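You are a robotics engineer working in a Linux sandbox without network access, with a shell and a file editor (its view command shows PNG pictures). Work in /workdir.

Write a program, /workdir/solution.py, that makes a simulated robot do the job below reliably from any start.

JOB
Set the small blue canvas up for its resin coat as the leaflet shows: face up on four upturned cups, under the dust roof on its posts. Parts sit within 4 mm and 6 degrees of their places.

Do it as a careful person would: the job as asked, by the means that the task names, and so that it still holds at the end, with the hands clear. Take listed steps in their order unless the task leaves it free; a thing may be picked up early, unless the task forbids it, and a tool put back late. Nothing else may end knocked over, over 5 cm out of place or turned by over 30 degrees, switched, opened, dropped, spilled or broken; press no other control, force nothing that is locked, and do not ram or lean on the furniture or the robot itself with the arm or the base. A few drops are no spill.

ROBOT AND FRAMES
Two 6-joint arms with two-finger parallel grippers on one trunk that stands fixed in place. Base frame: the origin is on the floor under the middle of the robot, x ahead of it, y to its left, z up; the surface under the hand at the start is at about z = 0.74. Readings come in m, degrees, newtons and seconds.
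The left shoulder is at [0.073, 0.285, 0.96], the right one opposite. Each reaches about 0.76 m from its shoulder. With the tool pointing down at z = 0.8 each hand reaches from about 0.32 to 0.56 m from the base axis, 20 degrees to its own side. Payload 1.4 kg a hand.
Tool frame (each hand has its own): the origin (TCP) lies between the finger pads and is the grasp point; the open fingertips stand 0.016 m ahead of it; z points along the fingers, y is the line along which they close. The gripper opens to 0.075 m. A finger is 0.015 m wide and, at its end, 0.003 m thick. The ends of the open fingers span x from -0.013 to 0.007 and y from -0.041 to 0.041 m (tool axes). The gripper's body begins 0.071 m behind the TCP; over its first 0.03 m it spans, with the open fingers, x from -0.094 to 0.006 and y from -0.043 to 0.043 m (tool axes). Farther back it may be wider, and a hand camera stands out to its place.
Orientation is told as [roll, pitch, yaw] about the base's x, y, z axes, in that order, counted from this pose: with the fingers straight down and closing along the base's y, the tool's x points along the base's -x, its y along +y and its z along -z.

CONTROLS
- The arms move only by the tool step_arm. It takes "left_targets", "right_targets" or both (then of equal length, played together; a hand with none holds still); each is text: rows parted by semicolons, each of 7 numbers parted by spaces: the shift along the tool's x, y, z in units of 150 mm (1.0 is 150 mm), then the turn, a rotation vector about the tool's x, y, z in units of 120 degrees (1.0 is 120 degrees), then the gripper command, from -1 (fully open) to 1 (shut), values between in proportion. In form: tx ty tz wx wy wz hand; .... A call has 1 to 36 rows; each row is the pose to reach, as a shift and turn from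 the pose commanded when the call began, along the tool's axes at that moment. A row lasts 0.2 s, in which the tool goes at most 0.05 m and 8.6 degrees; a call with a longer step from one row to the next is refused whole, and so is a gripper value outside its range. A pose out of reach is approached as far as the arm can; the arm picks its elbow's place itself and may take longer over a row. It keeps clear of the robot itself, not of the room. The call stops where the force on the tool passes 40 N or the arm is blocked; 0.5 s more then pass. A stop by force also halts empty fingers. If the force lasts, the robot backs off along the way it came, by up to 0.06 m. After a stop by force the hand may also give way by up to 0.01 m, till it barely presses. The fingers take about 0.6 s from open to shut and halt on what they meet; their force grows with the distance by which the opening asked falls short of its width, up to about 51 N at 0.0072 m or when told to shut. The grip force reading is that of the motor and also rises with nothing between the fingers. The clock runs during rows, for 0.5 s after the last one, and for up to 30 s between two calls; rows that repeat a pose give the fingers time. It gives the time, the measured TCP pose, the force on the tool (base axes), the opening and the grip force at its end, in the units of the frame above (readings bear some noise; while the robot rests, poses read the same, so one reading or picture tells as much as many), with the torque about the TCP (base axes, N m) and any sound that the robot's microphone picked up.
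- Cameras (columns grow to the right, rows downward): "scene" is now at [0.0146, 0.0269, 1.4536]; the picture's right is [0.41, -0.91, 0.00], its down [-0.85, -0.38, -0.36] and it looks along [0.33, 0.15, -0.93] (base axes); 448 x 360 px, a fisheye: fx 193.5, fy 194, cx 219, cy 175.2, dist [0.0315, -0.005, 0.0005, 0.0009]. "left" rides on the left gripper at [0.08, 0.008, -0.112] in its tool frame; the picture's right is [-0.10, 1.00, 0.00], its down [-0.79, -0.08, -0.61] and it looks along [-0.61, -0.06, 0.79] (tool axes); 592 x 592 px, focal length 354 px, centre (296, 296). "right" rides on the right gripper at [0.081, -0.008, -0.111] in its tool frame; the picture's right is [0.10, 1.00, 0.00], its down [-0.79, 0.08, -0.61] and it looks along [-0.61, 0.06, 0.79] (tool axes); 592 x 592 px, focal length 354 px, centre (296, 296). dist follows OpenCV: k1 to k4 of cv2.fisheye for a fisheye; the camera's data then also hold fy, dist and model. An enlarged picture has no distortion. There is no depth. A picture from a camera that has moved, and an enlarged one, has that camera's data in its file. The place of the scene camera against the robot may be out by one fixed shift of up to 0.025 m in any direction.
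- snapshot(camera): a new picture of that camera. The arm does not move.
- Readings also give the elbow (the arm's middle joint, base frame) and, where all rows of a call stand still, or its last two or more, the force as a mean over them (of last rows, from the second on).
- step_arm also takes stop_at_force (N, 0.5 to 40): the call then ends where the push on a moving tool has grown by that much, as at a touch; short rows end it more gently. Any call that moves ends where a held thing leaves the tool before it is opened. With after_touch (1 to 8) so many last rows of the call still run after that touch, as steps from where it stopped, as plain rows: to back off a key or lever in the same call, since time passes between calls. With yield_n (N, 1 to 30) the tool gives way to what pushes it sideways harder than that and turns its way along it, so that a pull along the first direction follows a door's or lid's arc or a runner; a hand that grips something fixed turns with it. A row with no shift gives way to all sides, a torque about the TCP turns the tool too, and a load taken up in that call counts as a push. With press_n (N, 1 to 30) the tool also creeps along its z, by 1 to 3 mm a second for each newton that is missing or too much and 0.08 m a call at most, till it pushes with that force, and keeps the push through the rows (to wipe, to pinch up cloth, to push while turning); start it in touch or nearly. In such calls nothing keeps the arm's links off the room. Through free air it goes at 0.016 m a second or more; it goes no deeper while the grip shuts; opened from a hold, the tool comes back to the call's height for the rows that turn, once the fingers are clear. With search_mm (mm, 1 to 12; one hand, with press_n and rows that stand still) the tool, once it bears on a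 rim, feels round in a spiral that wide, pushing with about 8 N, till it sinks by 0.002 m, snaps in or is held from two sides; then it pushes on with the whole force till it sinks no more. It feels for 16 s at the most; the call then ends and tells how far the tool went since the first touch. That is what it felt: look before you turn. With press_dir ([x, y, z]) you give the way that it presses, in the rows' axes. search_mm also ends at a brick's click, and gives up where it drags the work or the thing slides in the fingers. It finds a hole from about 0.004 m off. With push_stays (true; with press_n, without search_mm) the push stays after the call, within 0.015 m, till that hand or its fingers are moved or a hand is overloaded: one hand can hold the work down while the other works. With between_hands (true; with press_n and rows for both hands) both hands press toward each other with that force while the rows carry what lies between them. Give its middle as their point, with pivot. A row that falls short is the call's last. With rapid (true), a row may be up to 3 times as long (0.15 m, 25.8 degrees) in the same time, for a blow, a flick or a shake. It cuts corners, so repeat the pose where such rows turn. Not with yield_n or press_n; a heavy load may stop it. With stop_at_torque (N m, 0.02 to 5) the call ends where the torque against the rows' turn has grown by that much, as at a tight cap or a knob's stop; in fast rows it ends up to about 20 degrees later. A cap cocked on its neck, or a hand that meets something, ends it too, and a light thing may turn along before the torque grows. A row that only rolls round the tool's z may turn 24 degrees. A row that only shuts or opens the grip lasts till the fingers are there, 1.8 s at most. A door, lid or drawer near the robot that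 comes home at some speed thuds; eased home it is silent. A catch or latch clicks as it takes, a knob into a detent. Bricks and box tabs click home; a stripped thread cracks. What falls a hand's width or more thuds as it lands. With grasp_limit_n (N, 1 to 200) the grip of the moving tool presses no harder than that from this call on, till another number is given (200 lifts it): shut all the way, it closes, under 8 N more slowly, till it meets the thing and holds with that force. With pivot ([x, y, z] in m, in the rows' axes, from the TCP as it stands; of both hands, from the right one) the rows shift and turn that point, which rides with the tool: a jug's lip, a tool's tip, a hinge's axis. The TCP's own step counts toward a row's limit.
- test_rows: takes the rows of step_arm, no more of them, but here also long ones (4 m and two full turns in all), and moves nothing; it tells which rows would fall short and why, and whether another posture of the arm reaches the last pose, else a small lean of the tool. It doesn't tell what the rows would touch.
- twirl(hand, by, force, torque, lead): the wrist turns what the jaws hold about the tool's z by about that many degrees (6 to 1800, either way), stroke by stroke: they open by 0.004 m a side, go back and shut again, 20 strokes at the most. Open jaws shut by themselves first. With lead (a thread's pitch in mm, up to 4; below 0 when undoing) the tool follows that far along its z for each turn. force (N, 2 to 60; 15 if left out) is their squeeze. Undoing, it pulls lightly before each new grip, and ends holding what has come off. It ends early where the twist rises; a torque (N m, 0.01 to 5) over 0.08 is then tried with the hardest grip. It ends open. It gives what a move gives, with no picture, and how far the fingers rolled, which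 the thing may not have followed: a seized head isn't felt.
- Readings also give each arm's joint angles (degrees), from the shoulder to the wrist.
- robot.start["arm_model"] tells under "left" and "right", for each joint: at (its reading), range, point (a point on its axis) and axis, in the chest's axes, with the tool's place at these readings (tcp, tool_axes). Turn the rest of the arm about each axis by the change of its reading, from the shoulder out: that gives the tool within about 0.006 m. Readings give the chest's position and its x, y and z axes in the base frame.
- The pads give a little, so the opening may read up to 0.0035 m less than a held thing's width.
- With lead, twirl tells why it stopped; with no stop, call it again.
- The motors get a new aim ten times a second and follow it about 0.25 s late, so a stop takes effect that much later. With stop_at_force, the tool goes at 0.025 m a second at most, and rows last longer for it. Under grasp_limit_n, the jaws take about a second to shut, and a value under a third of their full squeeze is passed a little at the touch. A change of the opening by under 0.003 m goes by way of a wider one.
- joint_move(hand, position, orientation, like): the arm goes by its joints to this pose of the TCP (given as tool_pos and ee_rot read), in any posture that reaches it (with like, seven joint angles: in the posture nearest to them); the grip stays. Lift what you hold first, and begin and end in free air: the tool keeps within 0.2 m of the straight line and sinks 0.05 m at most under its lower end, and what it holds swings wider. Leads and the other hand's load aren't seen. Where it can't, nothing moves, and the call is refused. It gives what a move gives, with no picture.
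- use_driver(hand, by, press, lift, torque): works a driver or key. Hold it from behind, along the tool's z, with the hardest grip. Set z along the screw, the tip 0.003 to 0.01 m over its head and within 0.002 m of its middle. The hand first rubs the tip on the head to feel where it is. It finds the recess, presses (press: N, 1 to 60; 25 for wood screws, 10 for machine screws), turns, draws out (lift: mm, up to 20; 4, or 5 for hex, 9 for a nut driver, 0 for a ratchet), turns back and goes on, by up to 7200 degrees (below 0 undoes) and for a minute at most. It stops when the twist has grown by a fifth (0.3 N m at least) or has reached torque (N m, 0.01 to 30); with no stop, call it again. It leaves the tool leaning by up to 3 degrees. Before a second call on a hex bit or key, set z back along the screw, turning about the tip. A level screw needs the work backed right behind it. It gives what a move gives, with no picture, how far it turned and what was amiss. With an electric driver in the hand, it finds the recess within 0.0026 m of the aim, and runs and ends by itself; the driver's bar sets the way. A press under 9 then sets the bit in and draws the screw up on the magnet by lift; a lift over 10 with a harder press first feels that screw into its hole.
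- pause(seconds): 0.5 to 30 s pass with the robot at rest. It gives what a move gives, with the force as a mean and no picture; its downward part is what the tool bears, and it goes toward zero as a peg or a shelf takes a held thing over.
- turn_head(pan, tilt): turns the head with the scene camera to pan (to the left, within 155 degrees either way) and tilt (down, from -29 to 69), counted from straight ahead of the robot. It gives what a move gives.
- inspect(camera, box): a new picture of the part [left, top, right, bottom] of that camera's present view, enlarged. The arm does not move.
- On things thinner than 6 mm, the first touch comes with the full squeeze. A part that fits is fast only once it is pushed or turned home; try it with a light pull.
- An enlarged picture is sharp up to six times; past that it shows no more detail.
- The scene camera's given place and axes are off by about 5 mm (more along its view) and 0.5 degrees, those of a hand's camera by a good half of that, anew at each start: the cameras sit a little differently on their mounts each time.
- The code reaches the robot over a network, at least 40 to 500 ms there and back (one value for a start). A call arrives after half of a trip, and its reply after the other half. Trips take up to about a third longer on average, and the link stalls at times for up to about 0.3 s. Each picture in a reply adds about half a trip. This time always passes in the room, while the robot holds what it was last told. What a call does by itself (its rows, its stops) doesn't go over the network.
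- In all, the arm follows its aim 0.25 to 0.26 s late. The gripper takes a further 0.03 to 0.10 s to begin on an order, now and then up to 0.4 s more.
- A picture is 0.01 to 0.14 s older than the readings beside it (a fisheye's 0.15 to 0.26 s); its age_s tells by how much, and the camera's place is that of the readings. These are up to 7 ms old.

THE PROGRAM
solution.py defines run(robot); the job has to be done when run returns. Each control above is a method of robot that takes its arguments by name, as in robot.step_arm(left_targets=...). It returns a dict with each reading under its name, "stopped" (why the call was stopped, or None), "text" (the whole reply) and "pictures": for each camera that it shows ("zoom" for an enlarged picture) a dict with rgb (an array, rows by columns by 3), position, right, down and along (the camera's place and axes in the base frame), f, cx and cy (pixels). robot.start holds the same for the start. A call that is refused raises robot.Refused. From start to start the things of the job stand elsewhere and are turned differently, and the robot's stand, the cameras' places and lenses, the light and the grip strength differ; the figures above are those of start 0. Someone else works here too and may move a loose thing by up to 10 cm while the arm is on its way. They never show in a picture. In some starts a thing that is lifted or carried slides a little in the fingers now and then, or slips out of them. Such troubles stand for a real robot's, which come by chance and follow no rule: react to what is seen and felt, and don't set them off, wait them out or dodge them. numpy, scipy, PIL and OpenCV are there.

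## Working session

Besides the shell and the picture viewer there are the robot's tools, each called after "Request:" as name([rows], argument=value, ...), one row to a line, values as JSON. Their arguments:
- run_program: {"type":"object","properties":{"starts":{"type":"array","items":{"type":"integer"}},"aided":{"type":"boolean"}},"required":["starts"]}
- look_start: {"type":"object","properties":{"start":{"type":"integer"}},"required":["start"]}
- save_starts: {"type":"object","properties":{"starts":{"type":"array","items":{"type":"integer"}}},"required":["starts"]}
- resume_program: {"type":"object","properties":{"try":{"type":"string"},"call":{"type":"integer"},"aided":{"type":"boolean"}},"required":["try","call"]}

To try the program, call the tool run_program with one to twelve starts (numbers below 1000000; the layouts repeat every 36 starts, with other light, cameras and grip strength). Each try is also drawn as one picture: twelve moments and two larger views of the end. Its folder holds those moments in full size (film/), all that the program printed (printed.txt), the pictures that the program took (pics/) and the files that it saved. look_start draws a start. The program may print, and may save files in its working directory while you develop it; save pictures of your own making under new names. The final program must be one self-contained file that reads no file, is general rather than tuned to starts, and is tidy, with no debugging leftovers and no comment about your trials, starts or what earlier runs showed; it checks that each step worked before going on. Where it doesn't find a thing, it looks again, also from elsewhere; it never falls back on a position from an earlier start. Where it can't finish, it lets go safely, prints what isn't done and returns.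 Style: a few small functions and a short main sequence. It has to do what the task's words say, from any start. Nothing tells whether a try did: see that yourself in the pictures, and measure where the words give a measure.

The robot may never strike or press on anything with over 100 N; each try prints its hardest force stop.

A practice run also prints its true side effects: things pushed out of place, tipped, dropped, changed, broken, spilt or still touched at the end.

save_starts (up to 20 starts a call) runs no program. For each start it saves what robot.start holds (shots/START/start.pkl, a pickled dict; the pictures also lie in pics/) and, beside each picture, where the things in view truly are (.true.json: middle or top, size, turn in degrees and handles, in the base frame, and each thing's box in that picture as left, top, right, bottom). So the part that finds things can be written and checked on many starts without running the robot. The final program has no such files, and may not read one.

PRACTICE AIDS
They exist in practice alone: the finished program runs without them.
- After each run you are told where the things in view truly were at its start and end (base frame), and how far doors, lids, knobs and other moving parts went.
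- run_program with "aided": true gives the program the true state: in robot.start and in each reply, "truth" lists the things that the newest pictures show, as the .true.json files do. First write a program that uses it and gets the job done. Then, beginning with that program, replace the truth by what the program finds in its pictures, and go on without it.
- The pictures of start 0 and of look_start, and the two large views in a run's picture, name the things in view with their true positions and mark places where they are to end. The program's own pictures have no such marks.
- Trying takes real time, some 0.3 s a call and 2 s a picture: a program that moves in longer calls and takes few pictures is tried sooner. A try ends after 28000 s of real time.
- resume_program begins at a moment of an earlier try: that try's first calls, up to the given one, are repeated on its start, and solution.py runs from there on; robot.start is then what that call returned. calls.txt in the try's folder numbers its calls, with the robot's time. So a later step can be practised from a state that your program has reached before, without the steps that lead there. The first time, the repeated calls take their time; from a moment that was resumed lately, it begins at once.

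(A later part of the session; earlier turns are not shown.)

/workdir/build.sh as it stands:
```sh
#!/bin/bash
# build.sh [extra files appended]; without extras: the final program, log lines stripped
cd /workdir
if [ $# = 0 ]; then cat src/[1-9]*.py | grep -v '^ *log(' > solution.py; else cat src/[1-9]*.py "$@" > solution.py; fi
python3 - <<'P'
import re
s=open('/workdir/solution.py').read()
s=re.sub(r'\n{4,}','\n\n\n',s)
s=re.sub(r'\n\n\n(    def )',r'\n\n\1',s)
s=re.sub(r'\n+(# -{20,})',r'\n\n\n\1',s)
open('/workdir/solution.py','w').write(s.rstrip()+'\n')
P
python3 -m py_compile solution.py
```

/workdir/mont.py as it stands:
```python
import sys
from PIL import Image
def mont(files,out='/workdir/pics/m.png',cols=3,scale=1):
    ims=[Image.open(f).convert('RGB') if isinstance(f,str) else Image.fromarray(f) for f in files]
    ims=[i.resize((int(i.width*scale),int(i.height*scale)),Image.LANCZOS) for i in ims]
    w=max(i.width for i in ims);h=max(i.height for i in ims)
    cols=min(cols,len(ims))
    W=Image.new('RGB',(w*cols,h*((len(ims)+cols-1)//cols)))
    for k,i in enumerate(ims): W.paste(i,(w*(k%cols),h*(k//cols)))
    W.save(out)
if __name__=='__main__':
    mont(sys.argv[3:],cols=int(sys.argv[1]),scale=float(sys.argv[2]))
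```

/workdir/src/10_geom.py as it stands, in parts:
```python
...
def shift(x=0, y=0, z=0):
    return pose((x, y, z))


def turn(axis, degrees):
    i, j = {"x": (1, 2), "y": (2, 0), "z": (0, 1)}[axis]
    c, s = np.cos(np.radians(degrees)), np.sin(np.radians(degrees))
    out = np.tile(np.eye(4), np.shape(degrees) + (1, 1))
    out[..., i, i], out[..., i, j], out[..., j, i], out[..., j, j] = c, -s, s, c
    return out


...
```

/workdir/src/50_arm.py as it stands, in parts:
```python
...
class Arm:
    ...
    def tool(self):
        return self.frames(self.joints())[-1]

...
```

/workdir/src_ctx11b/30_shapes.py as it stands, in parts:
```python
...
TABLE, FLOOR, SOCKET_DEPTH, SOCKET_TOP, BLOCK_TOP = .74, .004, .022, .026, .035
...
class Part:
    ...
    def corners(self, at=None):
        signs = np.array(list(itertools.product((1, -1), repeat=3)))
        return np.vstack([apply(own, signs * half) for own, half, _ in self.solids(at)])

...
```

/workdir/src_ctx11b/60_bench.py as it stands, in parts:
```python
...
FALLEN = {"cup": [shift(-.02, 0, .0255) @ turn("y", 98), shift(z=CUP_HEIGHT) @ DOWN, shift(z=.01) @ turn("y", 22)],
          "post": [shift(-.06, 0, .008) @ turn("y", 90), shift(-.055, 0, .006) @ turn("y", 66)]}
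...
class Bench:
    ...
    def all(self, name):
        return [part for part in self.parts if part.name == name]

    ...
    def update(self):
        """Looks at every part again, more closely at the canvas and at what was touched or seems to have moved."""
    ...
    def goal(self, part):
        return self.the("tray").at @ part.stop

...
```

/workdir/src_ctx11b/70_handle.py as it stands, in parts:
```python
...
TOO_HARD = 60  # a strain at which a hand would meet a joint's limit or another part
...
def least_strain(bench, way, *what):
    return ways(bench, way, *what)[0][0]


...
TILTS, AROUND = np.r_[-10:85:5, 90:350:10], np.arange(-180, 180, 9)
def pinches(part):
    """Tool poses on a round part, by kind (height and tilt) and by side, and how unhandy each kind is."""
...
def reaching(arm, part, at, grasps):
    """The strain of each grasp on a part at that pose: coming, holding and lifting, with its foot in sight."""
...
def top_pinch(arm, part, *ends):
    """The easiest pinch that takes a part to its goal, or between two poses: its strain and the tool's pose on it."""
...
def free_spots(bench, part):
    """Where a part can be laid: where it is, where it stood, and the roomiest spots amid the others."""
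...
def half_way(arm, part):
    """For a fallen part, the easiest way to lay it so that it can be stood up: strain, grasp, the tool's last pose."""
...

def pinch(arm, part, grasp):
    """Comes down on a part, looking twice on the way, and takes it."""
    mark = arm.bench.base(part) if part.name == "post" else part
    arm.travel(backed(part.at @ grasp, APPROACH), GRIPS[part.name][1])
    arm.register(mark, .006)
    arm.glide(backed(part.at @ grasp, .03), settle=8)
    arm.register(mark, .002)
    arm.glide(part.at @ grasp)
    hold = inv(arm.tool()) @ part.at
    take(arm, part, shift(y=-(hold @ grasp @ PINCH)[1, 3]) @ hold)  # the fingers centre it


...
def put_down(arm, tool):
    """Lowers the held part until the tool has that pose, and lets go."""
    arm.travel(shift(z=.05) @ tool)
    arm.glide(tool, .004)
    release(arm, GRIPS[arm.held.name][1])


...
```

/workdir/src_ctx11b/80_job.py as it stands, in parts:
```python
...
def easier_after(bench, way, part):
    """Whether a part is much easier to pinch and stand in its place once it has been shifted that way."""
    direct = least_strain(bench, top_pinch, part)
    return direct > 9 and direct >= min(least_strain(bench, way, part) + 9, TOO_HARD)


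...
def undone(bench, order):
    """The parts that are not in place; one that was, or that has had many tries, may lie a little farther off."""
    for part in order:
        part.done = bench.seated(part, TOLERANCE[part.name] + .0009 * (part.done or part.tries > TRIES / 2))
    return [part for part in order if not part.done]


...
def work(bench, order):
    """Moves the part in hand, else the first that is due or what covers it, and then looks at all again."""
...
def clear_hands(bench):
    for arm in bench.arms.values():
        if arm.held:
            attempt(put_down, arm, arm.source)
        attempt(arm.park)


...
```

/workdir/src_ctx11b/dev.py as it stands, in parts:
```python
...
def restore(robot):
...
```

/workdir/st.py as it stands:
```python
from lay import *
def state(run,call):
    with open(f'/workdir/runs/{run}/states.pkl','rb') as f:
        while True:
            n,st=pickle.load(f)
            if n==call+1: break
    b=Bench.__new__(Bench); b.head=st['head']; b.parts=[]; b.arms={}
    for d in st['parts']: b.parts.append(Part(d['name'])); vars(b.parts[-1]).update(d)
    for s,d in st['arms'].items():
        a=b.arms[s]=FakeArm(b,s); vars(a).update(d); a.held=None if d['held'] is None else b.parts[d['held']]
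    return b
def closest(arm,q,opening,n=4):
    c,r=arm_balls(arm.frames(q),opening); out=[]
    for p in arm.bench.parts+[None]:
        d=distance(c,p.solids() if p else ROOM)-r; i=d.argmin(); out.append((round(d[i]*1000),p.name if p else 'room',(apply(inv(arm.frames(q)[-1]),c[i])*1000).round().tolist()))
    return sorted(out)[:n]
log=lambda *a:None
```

```bash
cd /workdir && sed -n '/def strain/,/def travel/p' solution.py | head -60; sed -n '/def resting/,/^# ----/p' solution.py | head -170
```

```text
    def strain(self, tools, opening, part, margin=1):
        """How awkward each tool pose is: near a joint's limit or an obstacle, the elbow straight, the wrist bent."""
        q = self.solve(tools)
        possible = np.all((q > LIMITS[0] - 5) & (q < LIMITS[1] + 5), -1)
        q, strain = q[possible], np.full(possible.shape, 1e3)
        tight = np.maximum(0, 1 - self.slack(q) / (14 * margin))
        room = self.clearance(q, self.obstacles(part), opening, .016 * (margin - .5))
        near = np.maximum(0, 1 - room / (.012 * margin))
        posture = np.c_[np.maximum(0, [80, self.least_bend] - q[:, 2:3]) / [20, 4.5], q[:, 4:] / [70, 110]]
        strain[possible] = 10 * tight ** 2 + 10 * near ** 2 + norm(posture, axis=1) ** 2
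        return strain

    def play(self, path, openings=None, **options):
        """Sends a list of joint angles as rows of tool poses."""
        openings = np.broadcast_to(self.opening if openings is None else openings, len(path))
        for first in range(0, len(path), 36):
            back = inv(links(self.side, self.aim)[-1])
            chunk = slice(first, first + 36)
            rows = [np.r_[to_vector(back @ at) / ([.15] * 3 + [120] * 3), np.clip(1 - 2 * gap / FULL_OPEN, -1, 1)]
                    for at, gap in zip(links(self.side, np.array(path[chunk]))[-1], openings[chunk])]
            text = "; ".join(" ".join(f"{value:.6f}" for value in row) for row in rows)
            reply = self.bench.call("step_arm", **{self.side + "_targets": text}, **options)
            self.aim, self.opening = path[chunk][-1], openings[chunk][-1]
            if self.held:
                self.held.at = self.tool() @ self.hold
            if reply["stopped"] or "out of reach" in reply["text"]:
                self.aim, self.aim_sure = self.joints(), False
                raise Trouble(f"the {self.side} arm stopped: {reply['stopped'] or 'out of reach'}")

    def jump(self, q):
        """Goes by the robot's own joint move, after which the aim is known exactly."""
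        at = links(self.side, q)[-1]
        angles = Rotation.from_matrix((at @ DOWN)[:3, :3]).as_euler("xyz", degrees=True)
        reply = self.bench.call("joint_move", hand=self.side, position=at[:3, 3].tolist(),
                                orientation=angles.tolist())
        self.aim_sure = not reply["stopped"] and abs(self.joints() - q).max() < 5
        self.aim = q if self.aim_sure else self.joints()

    def glide(self, target, pace=.008, settle=14, opening=None):
        """Moves the tool straight to a pose, or through poses, by pace a row, and lets it settle."""
        poses = target
        if np.ndim(target) == 2:
            start, elbow = self.aimed(), min(self.aim[2], self.solve(target)[2])
            pace = min(pace, np.interp(elbow, [30, 50, 70], [.001, .0025, .008]))  # a stretched arm swings easily
            move = to_vector(inv(start) @ target)
            poses = line(start, target, int(max(norm(move[:3]) / pace, norm(move[3:]) / 3)) + 1)
        path = self.solve(poses)
        self.check_reach(path[-1])
        fade = np.r_[np.full(len(path), .8), np.linspace(1, 0, settle)] * bool(settle)
        path = np.vstack([path] + [path[-1]] * settle)
        if opening is not None:
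            opening = np.pad(np.broadcast_to(opening, len(poses)), (0, settle), "edge")
        self.play(path + np.outer(fade * (-1) ** np.arange(len(path)), SHAKE), opening)
        if settle and norm((self.aimed() - self.tool())[:3, 3]) > (.05 if self.held else .03):
            raise Trouble(f"the {self.side} hand has met something")

    def step(self, way, pace=.003, settle=16):
        self.glide(shift(*way) @ self.aimed(), pace, settle)

    def route(self, goal):
    def resting(self, part, at):
        """That pose set level: as high as the part's place if it is near that, else no lower than it first stood."""
        height = part.home[2, 3]
        if part.place is not None:
            place = self.the("tray").at @ part.place
            height = place[2, 3] if apart(at, place) < .06 else max(height, self.ground(at[:3, 3], part)[2])
        return shift(*at[:2, 3], height) @ turn("z", yaw(at))

    def guesses(self, view, part):
        """Where in a view, apart from others of its kind, a part may stand or have fallen, each with its spread."""
        for other in self.all(part.name):
            if other is not part and not other.lost:
                view.cover(np.vstack([other.corners(shift(*corner * .003) @ other.at) for corner in CORNERS]))
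        places = self.ground(GRID, part) if part.name in FALLEN else GRID
        upright = self.seek(view, part, STANDING.get(part.name, pose()), places=places)[:2]
        found = [(self.resting(part, fit.at), ON_TABLE) for fit in upright]
        view.cover(self.the("leaflet").corners()[:8])
        for stance in FALLEN.get(part.name, []):
            found += [(fit.at, ASKEW) for fit in self.seek(view, part, stance, np.arange(0, 360, 8), places)[:2]]
        return found

    def settle_on(self, part, fits, enough):
        """Takes the best of some fits as a part's pose, if it is good enough; what stands in it goes along."""
        best = max(fits, key=Fit.merit, default=None)
        part.touched = part.lost = best is None or best.share < enough
        if not part.lost:
            turned = yaw(inv(part.at) @ best.at)
            at = best.at @ turn("z", wrap(turned, part.period or 360) - turned)
            for rider in [other for other in self.parts if other is not part and self.base(other) is part]:
                rider.at = at @ inv(part.at) @ rider.at
                rider.touched |= part.name == "holder"
            part.at = at
        return not part.lost

    def relocate(self, view, part):
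        """Looks for a part round where it was and, unless it is plainly there, all over the table."""
        if part.name == "post" and self.base(part).name == "holder":  # it can lean in its loose hole
            slot = min(self.slots(), key=lambda slot: apart(slot, part.at))
            if self.settle_on(part, [self.refit(part, slot, LEANING)], .6):
                return
        if lean(part.at) < 10:
            part.at = self.resting(part, part.at)
        near = max((self.refit(part, spread=spread) for spread in (ON_TABLE, ROUGHLY)), key=Fit.merit)
        self.settle_on(part, [near], .5)
        if not self.seated(part, .02 if part.period else .005) and near.share < .8:
            far = [self.refit(part, *guess) for guess in self.guesses(view.changed_since(part.last_view), part)]
            self.settle_on(part, [near] + [fit for fit in far if fit.share > near.share + .2], .6)

    def update(self):
        """Looks at every part again, more closely at the canvas and at what was touched or seems to have moved."""
        view, canvas, block = self.overview(), self.the("canvas"), self.the("block")
        on_block = apart(canvas.at, block.at) < .01
        for part in self.parts:
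            if part.name not in ("block", "leaflet") and not self.carrier(part):
                fit = self.fit(view, part, part.at, NEARBY)
                still = fit.hidden or (fit.share > .5 and apart(fit.at, part.at) < .002 and part.name != "canvas")
                if part.touched or part.lost or not (still or (self.seated(part, .01) and self.cover(part))):
                    self.relocate(view, part)
                part.last_view = part.last_view if part.lost else view
        if on_block and apart(canvas.at, block.at) > .025:  # moved that far, it has taken its block along
            canvas.home, block.at = canvas.at, canvas.at @ inv(STANDING["canvas"])

    def scout(self, part):
        """Looks for a part that the head does not see, with the hands' cameras from above."""
        for arm, swing in itertools.product(self.arms.values(), (-30, 30)):
            arm.travel(np.r_[swing, arm.rest[1:]], FULL_OPEN)
            view = arm.look()
            arm.park()
            if self.settle_on(part, [self.fit(view, part, *guess) for guess in self.guesses(view, part)], .8):
                return
        raise Trouble(f"the {part.name} is not to be found")

    def lookouts(self, part):
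        middle = part.corners().mean(0)
        return [(arm, q) for arm in self.arms.values() if arm.calibrated for q in arm.lookouts(middle)]

    def second_sight(self, part):
        """A hand's view of a part, as free and as far round its axis from the head's as can be, and its spread."""
        def worth(option):
            arm, q = option
            eye = (inv(part.at) @ arm.frames(q)[-1] @ arm.mount)[:3, 3]
            return len(part.unhidden(part.at, self.parts)(eye)) ** 2 * abs(np.cross(eye, head)[2])
        head = (inv(part.at) @ self.head)[:3, 3]
        arm, q = max(self.lookouts(part), key=worth)
        arm.travel(q, FULL_OPEN)
        seen = arm.register(self.the("tray"), .003, .4, needed=False)
        arm.park()
        return seen

    def examine(self, part):
        """Fits a part that may lie propped at any angle, in the views of a hand and of the head."""
        middle, (cones, degrees) = pose(part.corners(pose()).mean(0)), CONES[part.name]
        head = self.look(np.vstack([part.corners(shift(*corner * .01) @ part.at) for corner in CORNERS]))
        hand, head.doubt = self.second_sight(part)
        turns = [turn("z", 360 * i / count) @ turn("y", off) for off, count in cones for i in range(count)]
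        fits = [self.fit_views([hand, head], part, at, about(middle, [.006] * 3 + [degrees, degrees, 0]))
                for at in part.at @ middle @ turns @ inv(middle)]
        if not self.settle_on(part, [max(fits, key=lambda fit: fit.merit() - fit.stray / 300)], .55):
            raise Trouble(f"the {part.name} is not where it seemed to be")

    def goal(self, part):
        return self.the("tray").at @ part.stop

    def cover(self, part):
        """The topmost part in the tray that lies over this one's place."""
        covers = [self.the(name) for name in COVERS.get(part.name, []) if not self.carrier(self.the(name))]
        return next((cover for cover in covers if apart(cover.at, self.the("tray").at) < .12), None)

    def seated(self, part, tolerance):
        """Whether a part lies level at its place, to so many metres and as many degrees as millimetres."""
        if part.place is None or part.lost or self.carrier(part):
            return False
        off = inv(self.the("tray").at @ part.place) @ part.at
        return lean(off) < 5 and max(norm(off[:3, 3]), abs(wrap(yaw(off), part.period or 1)) / 1000) < tolerance


# ---------------------------------------------------------------- picking up
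```

```bash
cd /workdir && grep -n "def register" -A22 solution.py | head -50; grep -n "class View" -A12 solution.py; grep -n "    def look" -A12 solution.py; grep -n "    def fit" -A12 solution.py; grep -n "def refit" -A8 solution.py; P=runs/074_start307/pics; python3 mont.py 4 0.6 $P/20[7-9]_zoom.png $P/21[0-7]_zoom.png $P/219_right.png
```

```text
765:    def register(self, part, metres=.004, degrees=.5, needed=True, points=None):
766-        """Looks at a mapped part and sets the hand's pose, which may be out by that much, right by it."""
767-        view = self.look(points)
768-        spread = about(inv(part.at) @ pose(view.at[:3, 3]), [metres, metres, .6 * metres] + [degrees] * 3)
769-        fit = part.fit(view, part.at, spread, self.bench.parts)
770-        if fit.share > .5:
771-            self.local, spread = part.at @ inv(fit.at) @ self.local, fit.spread
772-        elif needed:
773-            raise Trouble(f"the {part.name} is not where it was")
774-        view.at = self.tool() @ self.mount
775-        return view, spread
776-
777-    def lookouts(self, point):
778-        """Joint angles at which the hand's camera faces a point from well above the parts."""
779-        around, tilt, roll = np.random.default_rng(0).uniform([-120, -20, -25], [120, 30, 25], (600, 3)).T
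780-        choices = self.solve(pose(point) @ turn("z", around) @ turn("y", -tilt) @ turn("x", roll)
781-                             @ DOWN @ pose(-apply(self.mount, [0, -.07, .29])))
782-        return choices[(self.slack(choices) > 15) & (self.clearance(choices, self.obstacles(), FULL_OPEN) > .07)]
783-
784-    def calibrate(self):
785-        """Looks at the tray from several sides to learn how the true pose differs from the readings."""
786-        tray, sightings, self.error = self.bench.the("tray"), [], np.zeros(9)
787-        choices = self.lookouts(tray.at[:3, 3])
84:class View:
85-    """A pinhole picture, its camera's pose and the pixels that the robot does not cover."""
86-
87-    def __init__(self, picture, at):
88-        self.rgb, self.at, self.f = picture["rgb"], at, picture["f"]
89-        self.centre = np.array([picture["cx"], picture["cy"]]) - .5
90-        self.smooth = cv2.GaussianBlur(self.rgb.astype(np.float32), (0, 0), .9)
91-        r, g, b = cv2.split(np.log(self.smooth + 12))
92-        self.tone = cv2.merge([(r + g + b) / 3, r - b, g - r])
93-        self.free = np.zeros(r.shape, np.uint8)
94-        self.free[3:-3, 3:-3] = 1
95-        self.doubt = np.zeros((6, 0))  # the spread of the tray's pose between this view and the one fitted before
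96-
753:    def look(self, points=None):
754-        """A picture from the hand, enlarged round these points if any are given, with the hand itself masked."""
755-        tool, bench = self.tool(), self.bench
756-        if points is None:
757-            picture = bench.call("snapshot", camera=self.side)["pictures"][self.side]
758-        else:
759-            picture = bench.enlarge(self.side, View(self.lens, tool @ self.mount).pixels(points))
760-        view = View(picture, tool @ self.mount)
761-        for block, side in itertools.product(HAND_MASK, (1, -1)):
762-            view.cover(apply(tool, (np.array(block) / 1000 + [0, self.width() / 2, 0]) * [1, side, 1]))
763-        return view
764-
765-    def register(self, part, metres=.004, degrees=.5, needed=True, points=None):
--
777:    def lookouts(self, point):
778-        """Joint angles at which the hand's camera faces a point from well above the parts."""
779-        around, tilt, roll = np.random.default_rng(0).uniform([-120, -20, -25], [120, 30, 25], (600, 3)).T
780-        choices = self.solve(pose(point) @ turn("z", around) @ turn("y", -tilt) @ turn("x", roll)
781-                             @ DOWN @ pose(-apply(self.mount, [0, -.07, .29])))
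782-        return choices[(self.slack(choices) > 15) & (self.clearance(choices, self.obstacles(), FULL_OPEN) > .07)]
783-
784-    def calibrate(self):
785-        """Looks at the tray from several sides to learn how the true pose differs from the readings."""
786-        tray, sightings, self.error = self.bench.the("tray"), [], np.zeros(9)
787-        choices = self.lookouts(tray.at[:3, 3])
788-        if len(choices) < 4:  # the tray is out of this arm's reach
789-            return
--
887:    def look(self, points):
888-        """An enlarged picture of these points from the head, with the arms masked."""
889-        return self.view(self.picture(points))
890-
891-    def overview(self):
892-        """The whole table with the arms out of the way, joined from enlarged pictures."""
893-        for arm in self.arms.values():
894-            arm.park()
895-        whole = {"rgb": np.zeros((560, 1240, 3), np.uint8), "f": 540, "cx": 620, "cy": 280}
896-        for y in (-.62, .38, .05, -.28):
897-            tile = self.picture([(x, y + d, TABLE) for x in (.2, .8) for d in (-.2, .2)])
898-            scale = whole["f"] / tile["f"]
899-            place = [whole[c] - .5 - scale * (tile[c] - .5) for c in ("cx", "cy")]
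--
1039:    def lookouts(self, part):
1040-        middle = part.corners().mean(0)
1041-        return [(arm, q) for arm in self.arms.values() if arm.calibrated for q in arm.lookouts(middle)]
1042-
1043-    def second_sight(self, part):
1044-        """A hand's view of a part, as free and as far round its axis from the head's as can be, and its spread."""
1045-        def worth(option):
1046-            arm, q = option
1047-            eye = (inv(part.at) @ arm.frames(q)[-1] @ arm.mount)[:3, 3]
1048-            return len(part.unhidden(part.at, self.parts)(eye)) ** 2 * abs(np.cross(eye, head)[2])
1049-        head = (inv(part.at) @ self.head)[:3, 3]
1050-        arm, q = max(self.lookouts(part), key=worth)
1051-        arm.travel(q, FULL_OPEN)
462:    def fit(self, view, at, spread, others, before=None):
463-        """Fits it near that pose; the canvas also by its painting, as its outline may be taken for the tray's."""
464-        fit = Fit(view, self.unhidden(at, others), at, spread, before)
465-        if self.painting is not None:
466-            at, match = by_painting(view, self.painting, fit.at)
467-            fit = Fit(view, self.unhidden(at, others), at, [.001, .001, 0, 0, 0, 1])
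468-            fit.share += match / 3
469-        return fit
470-
471-
472-# ---------------------------------------------------------------- the arms' geometry
473-
474-SIDES = {"left": 1, "right": -1}
--
904:    def fit(self, view, part, guess, spread=ON_TABLE):
905-        """Fits a part near a guess; the spread is along the table's axes, about its foot or, lying, its middle."""
906-        middle = pose(part.corners(pose()).mean(0) * (lean(guess) > 20), guess[:3, :3].T)
907-        return part.fit(view, guess, about(middle, spread), self.parts)
908-
909:    def fit_views(self, views, part, at, spread):
910-        """Fits a part in one view after the other."""
911-        fit, tray = None, self.the("tray")
912-        for view in views:
913-            fit = part.fit(view, at, np.c_[spread, about(inv(at) @ tray.at, 1) @ view.doubt], self.parts, fit)
914-            at, spread = fit.at, fit.spread
915-        return fit
916-
917-    def refit(self, part, guess=None, spread=ON_TABLE):
918-        """Fits a part near where it is expected, in an enlarged picture."""
919-        guess = part.at if guess is None else guess
920-        room = np.vstack([part.corners(shift(*corner * spread[0]) @ guess) for corner in CORNERS])
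921-        return self.fit(self.look(room), part, guess, spread)
917:    def refit(self, part, guess=None, spread=ON_TABLE):
918-        """Fits a part near where it is expected, in an enlarged picture."""
919-        guess = part.at if guess is None else guess
920-        room = np.vstack([part.corners(shift(*corner * spread[0]) @ guess) for corner in CORNERS])
921-        return self.fit(self.look(room), part, guess, spread)
922-
923-    def seek(self, view, part, stance=pose(), turns=None, places=GRID):
924-        """The likeliest poses of a part anywhere on the table, the best first."""
925-        turns = turn("z", np.arange(0, part.period or 1, 6.) if turns is None else turns)
```

View /workdir/pics/m.png

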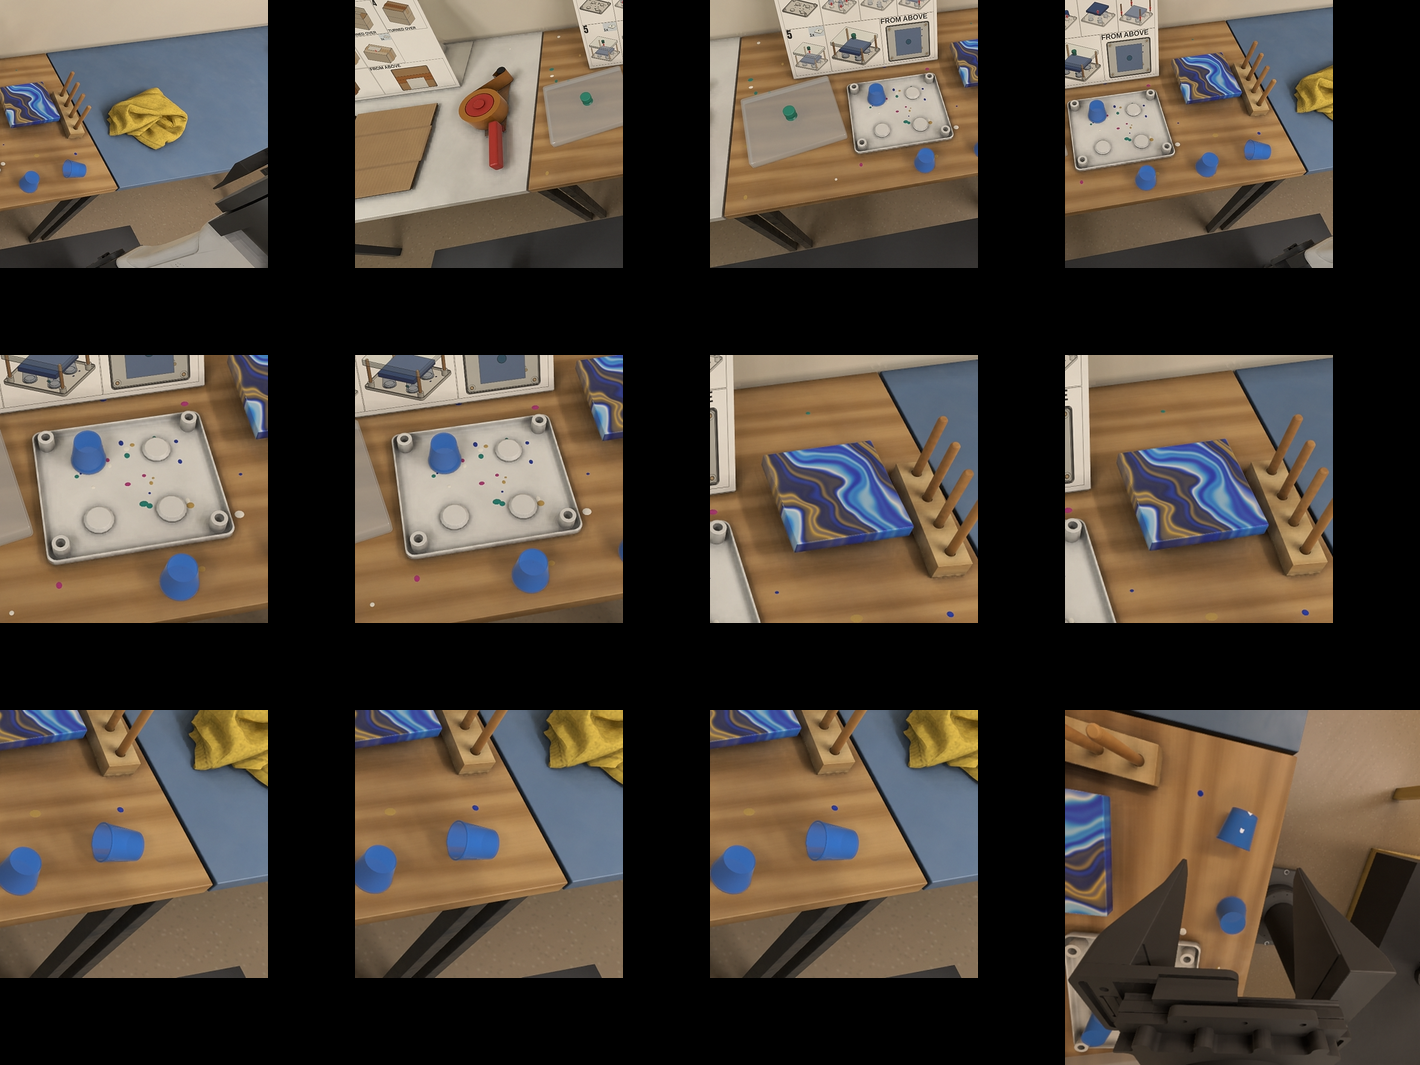

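```bash
cd /workdir && cat > g1.py <<'E'
from st import *
b=state('075_start307',76)
cup=min(b.all('cup'),key=lambda p:norm(p.at[:2,3]-[.437,-.295])); arm=b.arms['right']
print([np.round(s,3) for s in free_spots(b,cup)], b.goal(cup)[:3,3])
grasps,unh=pinches(cup)
for h in (-120,-105,-98,-90,-82,-75,-60):
    cup.at=shift(.34,-.43,TABLE)@turn('z',h)@FALLEN['cup'][0]
    grasps,unh=pinches(cup)
    d,g=top_pinch(arm,cup); hw,g2,tool=half_way(arm,cup); rest=tool@inv(g2)
    here,there=(reaching(arm,cup,at,grasps) for at in (cup.at,b.goal(cup)))
    k=(here.min(1)+there.min(1)+unh).argmin()
    print(h,'direct',round(d,1),'tilt',TILTS[k],here[k].min().round(1),there[k].min().round(1),'half',round(hw,1),'rest',cup.corners(rest).mean(0).round(3),np.degrees(np.arctan2(rest[1,2],rest[0,2])).round())
    for dz,dl in ((.002,0),(-.002,0),(0,3),(0,-3)):
        a=shift(z=dz)@cup.at@turn('y',dl); print('    ',dz,dl,round(top_pinch(arm,cup,a,b.goal(cup))[0],1),end='')
    print()
E
python3 g1.py
```

```text
[array([ 0.44, -0.29,  0.76]), array([ 0.44, -0.29,  0.74]), array([ 0.35, -0.43,  0.74]), array([ 0.42, -0.38,  0.74]), array([ 0.7 , -0.5 ,  0.74]), array([ 0.43, -0.3 ,  0.74]), array([ 0.7 , -0.32,  0.74]), array([ 0.7 , -0.4 ,  0.74]), array([0.35, 0.07, 0.74]), array([ 0.39, -0.5 ,  0.74])] [ 0.52 -0.16  0.74]
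-120 direct 17.4 tilt 55 10.0 3.3 half 10.2 rest [ 0.34 -0.43  0.76] -105.0
     0.002 0 14.4     -0.002 0 20.9     0 3 32.7     0 -3 9.2
-105 direct 17.2 tilt 55 9.8 3.3 half 10.2 rest [ 0.34 -0.43  0.76] -105.0
     0.002 0 14.2     -0.002 0 20.7     0 3 32.5     0 -3 9.1
-98 direct 17.1 tilt 55 9.8 3.3 half 10.2 rest [ 0.34 -0.43  0.76] -105.0
     0.002 0 14.1     -0.002 0 20.6     0 3 32.5     0 -3 9.0
-90 direct 17.8 tilt 55 10.5 3.3 half 10.2 rest [ 0.34 -0.43  0.76] -105.0
     0.002 0 18.2     -0.002 0 20.6     0 3 32.4     0 -3 13.5
-82 direct 34.2 tilt 55 26.9 3.3 half 10.2 rest [ 0.34 -0.43  0.76] -105.0
     0.002 0 29.1     -0.002 0 40.0     0 3 51.5     0 -3 18.2
-75 direct 42.3 tilt 60 8.5 29.2 half 10.2 rest [ 0.34 -0.43  0.76] -105.0
     0.002 0 42.7     -0.002 0 44.8     0 3 55.7     0 -3 21.5
-60 direct 83.2 tilt 60 49.3 29.2 half 10.2 rest [ 0.34 -0.43  0.76] -105.0
     0.002 0 76.1     -0.002 0 90.8     0 3 105.1     0 -3 47.4
```

```bash
cd /workdir && grep -n "^class Part" -A16 src/30_shapes.py; grep -n "def clearance" -A12 src/50_arm.py; sed -n 80,92p runs/074_start307/calls.txt; grep -n "^\[7[4-7] " runs/075_start307/log.txt | cut -c1-150
```

```text
178:class Part:
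179-    """A thing on the table, with its pose as last seen."""
180-
181-    def __init__(self, name, at=None):
182-        self.name, self.at = name, at
183-        self.home = at  # where it was found
184-        self.place = self.stop = None  # where it belongs and where it is taken next, in the tray's frame
185-        self.touched = self.lost = self.done = False
186-        self.tries = 0
187-        self.painting = None  # the canvas's face as first seen
188-        self.last_view = None  # the last overview in which it was found
189-        self.edges, self.body, self.period, self.warmth = KINDS[name]
190-
191-    def solids(self, at=None):
192-        return [((self.at if at is None else at) @ own, half, rounding) for own, half, rounding in self.body]
193-
194-    def corners(self, at=None):
88:    def clearance(self, q, solids, opening, berth=0):
89-        """The arm's least distance from some solids, with a wider berth for all but the fingers."""
90-        centres, radii = arm_balls(self.frames(q), opening)
91-        return (distance(centres, solids) - radii - berth * (radii > .01)).min(-1)
92-
93-    def obstacles(self, *but):
94-        other = self.bench.arms["left" if self.side == "right" else "right"]
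95-        centres, radii = arm_balls(other.frames(other.joints()), FULL_OPEN)
96-        low, high = (centres - radii[:, None]).min(0), (centres + radii[:, None]).max(0)
97-        return (ROOM + [(pose((low + high) / 2), (high - low) / 2, 0)]
98-                + [s for part in self.bench.parts if part not in (self.held, *but) for s in part.solids()])
99-
100-    def strain(self, tools, opening, part, margin=1):
80 177.8 s step_arm
81 180.6 s step_arm
82 182.9 s pause
83 184.7 s step_arm
84 188.0 s step_arm
85 189.0 s joint_move
86 193.9 s step_arm
87 194.2 s inspect
88 194.7 s inspect
89 195.2 s inspect
90 195.7 s inspect
91 196.5 s inspect
92 197.2 s inspect
83:[74 157s]   fit45 relocate/refit post sh 0.99 n 111 [ 600.9 -499.9  744. ] yaw 85.7 lean 0.4 d [0.5 0.6 0. ] T [613, -496, 804] -94.0 0 E [ 0.8  0.
84:[75 157s]   fit46 relocate/refit cup sh 1.00 n 31 [523.4 -58.3 744. ] yaw 66.0 lean 0.0 d [0.3 1.2 0. ] T [536, -54, 766] 52.0 0 E [0.3 0.2 0.5]
85:[76 157s]   fit47 relocate/refit cup sh 1.00 n 31 [523.4 -58.3 744. ] yaw 66.0 lean 0.0 d [0.3 1.2 0. ] T [536, -54, 766] 52.0 0 E [0.3 0.2 0.5]
86:[76 157s] == cup [ 437.4 -295.2  740. ] yaw -0.0 lean 0.0 -> [ 523.2 -159.5  744. ] yaw 90.0 lean 0.0
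87:[76 157s]    easiest right 1.1
88:[77 171s]  pinch/travel r n16 [ 403.6 -298.4  845.3] lag [-4.3 -3.1  0. ] q [  3  17 117  26  -4  -1] w 70.0 g 0.0 F [-5.4, -1.7, 0.8]
```

```bash
cd /workdir && python3 - <<'E'
def sub(f,a,b):
    s=open(f).read(); assert s.count(a)==1,(f,a); open(f,'w').write(s.replace(a,b))
sub('src/30_shapes.py',"        self.tries = 0\n","        self.tries = self.turns = 0  # how often it has been handled, and turned round where it had fallen\n")
sub('src/70_handle.py',"""    pinch(arm, part, grasp)
    put_down(arm, tool)
""","""    pinch(arm, part, grasp)
    put_down(arm, tool)
    part.turns += 1
""")
sub('src/80_job.py','''    direct = least_strain(bench, top_pinch, part)
    return direct > 9 and direct >= min(least_strain(bench, way, part) + 9, TOO_HARD)''','''    direct, gain = least_strain(bench, top_pinch, part), 9 * (1 + part.turns)  # each further turn has to promise more
    return direct > gain and direct >= min(least_strain(bench, way, part) + gain, TOO_HARD)''')
E
cat > /tmp/snip.py <<'E'
def run(robot):
    b, order = restore(robot)
    cup = min(b.all('cup'), key=lambda p: norm(p.at[:2, 3] - [.437, -.295]))
    cup.touched, cup.tries = True, 1
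    for a in b.arms.values(): a.aim_sure = False
    b.update()
    work(b, order)
    clear_hands(b)
    print([p.name for p in undone(b, order)])
E
python3 mkresume.py 075_start307 76 /tmp/snip.py; grep -n "aim_sure" src/[1-9]*.py
```

```text
src/50_arm.py:26:        self.aim_sure = self.calibrated = False
src/50_arm.py:126:                self.aim, self.aim_sure = self.joints(), False
src/50_arm.py:135:        self.aim_sure = not reply["stopped"] and abs(self.joints() - q).max() < 5
src/50_arm.py:136:        self.aim = q if self.aim_sure else self.joints()
src/50_arm.py:198:        if not self.aim_sure:
```

Request:
resume_program(try="074_start307", call=86, aided=true)

```text
start 307: the program ran to its end; ended at 1094 s after 441 calls; force stops 0; side effects: none; picture: runs/076_start307/film.png
truly, at the start (base frame, m): drip tray middle [0.486, -0.105, 0.753], turned -90.0 degrees; riser cup middle [0.34, -0.296, 0.762], turned -102.0 degrees; riser cup middle [0.45, -0.291, 0.762], turned -110.0 degrees; riser cup middle [0.367, -0.537, 0.762], turned -12.0 degrees; riser cup middle [0.332, -0.142, 0.762], turned 100.0 degrees; small blue canvas middle [0.584, -0.366, 0.784], turned -90.0 degrees; roof post middle [0.482, -0.486, 0.804], turned -94.0 degrees; roof post middle [0.526, -0.489, 0.804], turned -94.0 degrees; roof post middle [0.57, -0.492, 0.804], turned -94.0 degrees; roof post middle [0.613, -0.496, 0.804], turned -94.0 degrees; dust roof middle [0.508, 0.168, 0.766], turned -80.0 degrees; yellow t-shirt middle [0.493, -0.731, 0.766], its own corners (two of the hem, then the upper outer ends) [[0.511, -0.739, 0.741], [0.477, -0.681, 0.741], [0.455, -0.644, 0.745], [0.559, -0.804, 0.741]], the middle of its top edge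 [0.492, -0.616, 0.741], 24% lying open; post holder middle [0.548, -0.491, 0.753], turned -94.0 degrees
truly, at the end (base frame, m): drip tray middle [0.486, -0.105, 0.753], turned -91.0 degrees; riser cup middle [0.436, -0.155, 0.766], turned -79.0 degrees; riser cup middle [0.436, -0.055, 0.766], turned -60.0 degrees; small blue canvas middle [0.485, -0.106, 0.798], turned 0.0 degrees; roof post middle [0.572, -0.001, 0.804], turned -61.0 degrees; roof post middle [0.57, -0.211, 0.804], turned -62.0 degrees; roof post middle [0.402, 0.001, 0.804], turned -31.0 degrees; roof post middle [0.4, -0.209, 0.804], turned -57.0 degrees; dust roof middle [0.488, -0.104, 0.87], turned -91.0 degrees; brown carton back bottom flap middle [0.372, 0.715, 0.751], turned to 0.0 degrees (shut 90.0, open 0.0); brown carton back wall middle [0.461, 0.715, 0.751], turned to 178.0 degrees (shut 90.0, open 0.0); red tape gun middle [0.495, 0.439, 0.769], turned 10.0 degrees
truly, parts that move: brown carton back bottom flap turns from 90 (shut) to 0 (open) degrees: 0 at the start, 0 to 0 on the way, 0 at the end; brown carton back wall turns from 90 (shut) to 0 (open) degrees: 178 at the start, 178 to 178 on the way, 178 at the end; brown carton right bottom flap turns from 90 (shut) to 0 (open) degrees: -0 at the start, -0 to -0 on the way, -0 at the end; brown carton right wall turns from 90 (shut) to 0 (open) degrees: 2 at the start, 2 to 2 on the way, 2 at the end
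Trouble: the right arm stopped: stopped in row 9 (right hand): the held thing left the tool; the commanded pose is now the measured one
[]
```

```bash
cd /workdir && grep "==\|easiest\|TROUBLE\|EXAMINE\|SOUND" runs/076_start307/log.txt | sed 's/  */ /g' | cut -c1-150; ./build.sh; diff solution.py solution_074.py; awk 'length>120' solution.py | wc -l; cp solution.py solution_077.py; cp -r src src_ctx12a
```

```text
[100 195s] == cup [ 462.9 -296.7 763.9] yaw -104.1 lean 97.9 -> [ 523.1 -160.3 744. ] yaw 89.9 lean 0.0
[105 238s] EXAMINE cup sh 0.96 [ 462.4 -296.2 765.1] yaw -104.5 lean 97.7 T 98 E [-0.4 0.5 0.1]
[127 280s] == cup [ 343.4 -406.3 766.4] yaw -108.3 lean 97.8 -> [ 522.8 -160.5 744. ] yaw 89.9 lean 0.0
[131 302s] EXAMINE cup sh 1.00 [ 344.8 -408.1 763. ] yaw -107.6 lean 97.8 T 98 E [ 0.5 -0.7 -1. ]
[131 302s] easiest right 20.7
[157 356s] == cup [ 319.3 -147.1 740. ] yaw -0.0 lean 0.0 -> [423.4 -59.8 744. ] yaw 90.0 lean 0.0
[157 356s] easiest right 0.8
[165 386s] TROUBLE the right arm stopped: stopped in row 9 (right hand): the held thing left the tool; the commanded pose is now the measured one
[188 400s] == cup [397.3 -62.4 765.7] yaw 123.9 lean 84.6 -> [423.4 -59.8 744. ] yaw 5.9 lean 0.0
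[193 441s] EXAMINE cup sh 1.00 [395.5 -61.9 769.2] yaw 124.1 lean 84.1 T 84 E [-0.2 -0.3 -0.5]
[193 441s] easiest right 4.3
[219 496s] == cup [ 326.7 -300.5 740. ] yaw -0.0 lean 0.0 -> [ 423.1 -159.6 744. ] yaw 89.8 lean 0.0
[219 496s] easiest right 0.7
[247 550s] == canvas [ 570.6 -370.8 775. ] yaw 0.3 lean 0.0 -> [ 473.5 -109.8 789. ] yaw 89.8 lean 0.0
[247 550s] easiest right 9.4
[273 619s] == canvas [ 472.7 -117.3 789. ] yaw 89.5 lean 0.0 -> [ 473.6 -109.8 789. ] yaw 89.8 lean 0.0
[273 619s] easiest right 0.7
[293 655s] == post [ 469.3 -490.2 744. ] yaw 85.7 lean 0.4 -> [559. -5.1 744. ] yaw 89.8 lean 0.0
[293 655s] easiest right 4.2
[339 745s] == post [ 512.1 -494.9 744. ] yaw 86.0 lean 0.3 -> [ 558.4 -215.6 744. ] yaw 89.6 lean 0.0
[339 745s] easiest right 2.4
[386 834s] == post [ 555.2 -496.6 744. ] yaw 85.6 lean 0.4 -> [389.6 -4.2 744. ] yaw 89.5 lean 0.0
[386 834s] easiest right 2.7
[438 927s] == post [ 596.3 -500.4 744. ] yaw 85.1 lean 0.3 -> [ 387.6 -214.6 744. ] yaw 89.6 lean 0.0
[438 927s] easiest right 3.4
[485 1012s] == roof [495.8 163.5 740. ] yaw 100.0 lean 0.0 -> [ 473. -110.1 844. ] yaw 89.4 lean 0.0
[485 1012s] easiest left 3.5
426c426
<         self.tries = self.turns = 0  # how often it has been handled, and turned round where it had fallen
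---
>         self.tries = 0
1438d1437
<     part.turns += 1
1579,1580c1578,1579
<     direct, gain = least_strain(bench, top_pinch, part), 9 * (1 + part.turns)  # each further turn has to promise more
<     return direct > gain and direct >= min(least_strain(bench, way, part) + gain, TOO_HARD)
---
>     direct = least_strain(bench, top_pinch, part)
>     return direct > 9 and direct >= min(least_strain(bench, way, part) + 9, TOO_HARD)
0
```

```bash
cd /workdir && ls runs | sed 's/.*start//' | sort -n | uniq | tr '\n' ' '; echo; ls shots | sort -n | tr '\n' ' '; echo; grep -c "pickle\|log(" solution.py; grep -n "pickle\| log(\|truth" solution.py; cmp solution.py solution_077.py && echo clean
```

```text
0 1 2 3 4 5 6 8 9 16 20 21 24 25 26 27 28 29 30 31 32 33 34 35 36 37 38 39 40 41 42 43 44 45 46 47 48 49 50 51 53 54 55 56 57 58 59 72 75 77 79 80 81 88 94 95 108 109 110 111 112 113 114 116 117 118 119 120 121 122 123 124 125 126 127 128 129 130 131 144 145 146 147 149 151 152 153 154 155 156 157 158 159 160 161 162 163 164 165 166 180 181 183 184 186 187 189 190 192 193 195 196 197 198 199 200 201 202 203 204 205 206 207 208 209 218 220 222 223 224 227 230 245 258 260 289 297 301 307 
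0 1 2 3 4 5 6 7 8 9 10 11 12 13 14 15 16 17 18 19 20 21 22 23 24 25 26 27 28 29 
1
clean
```

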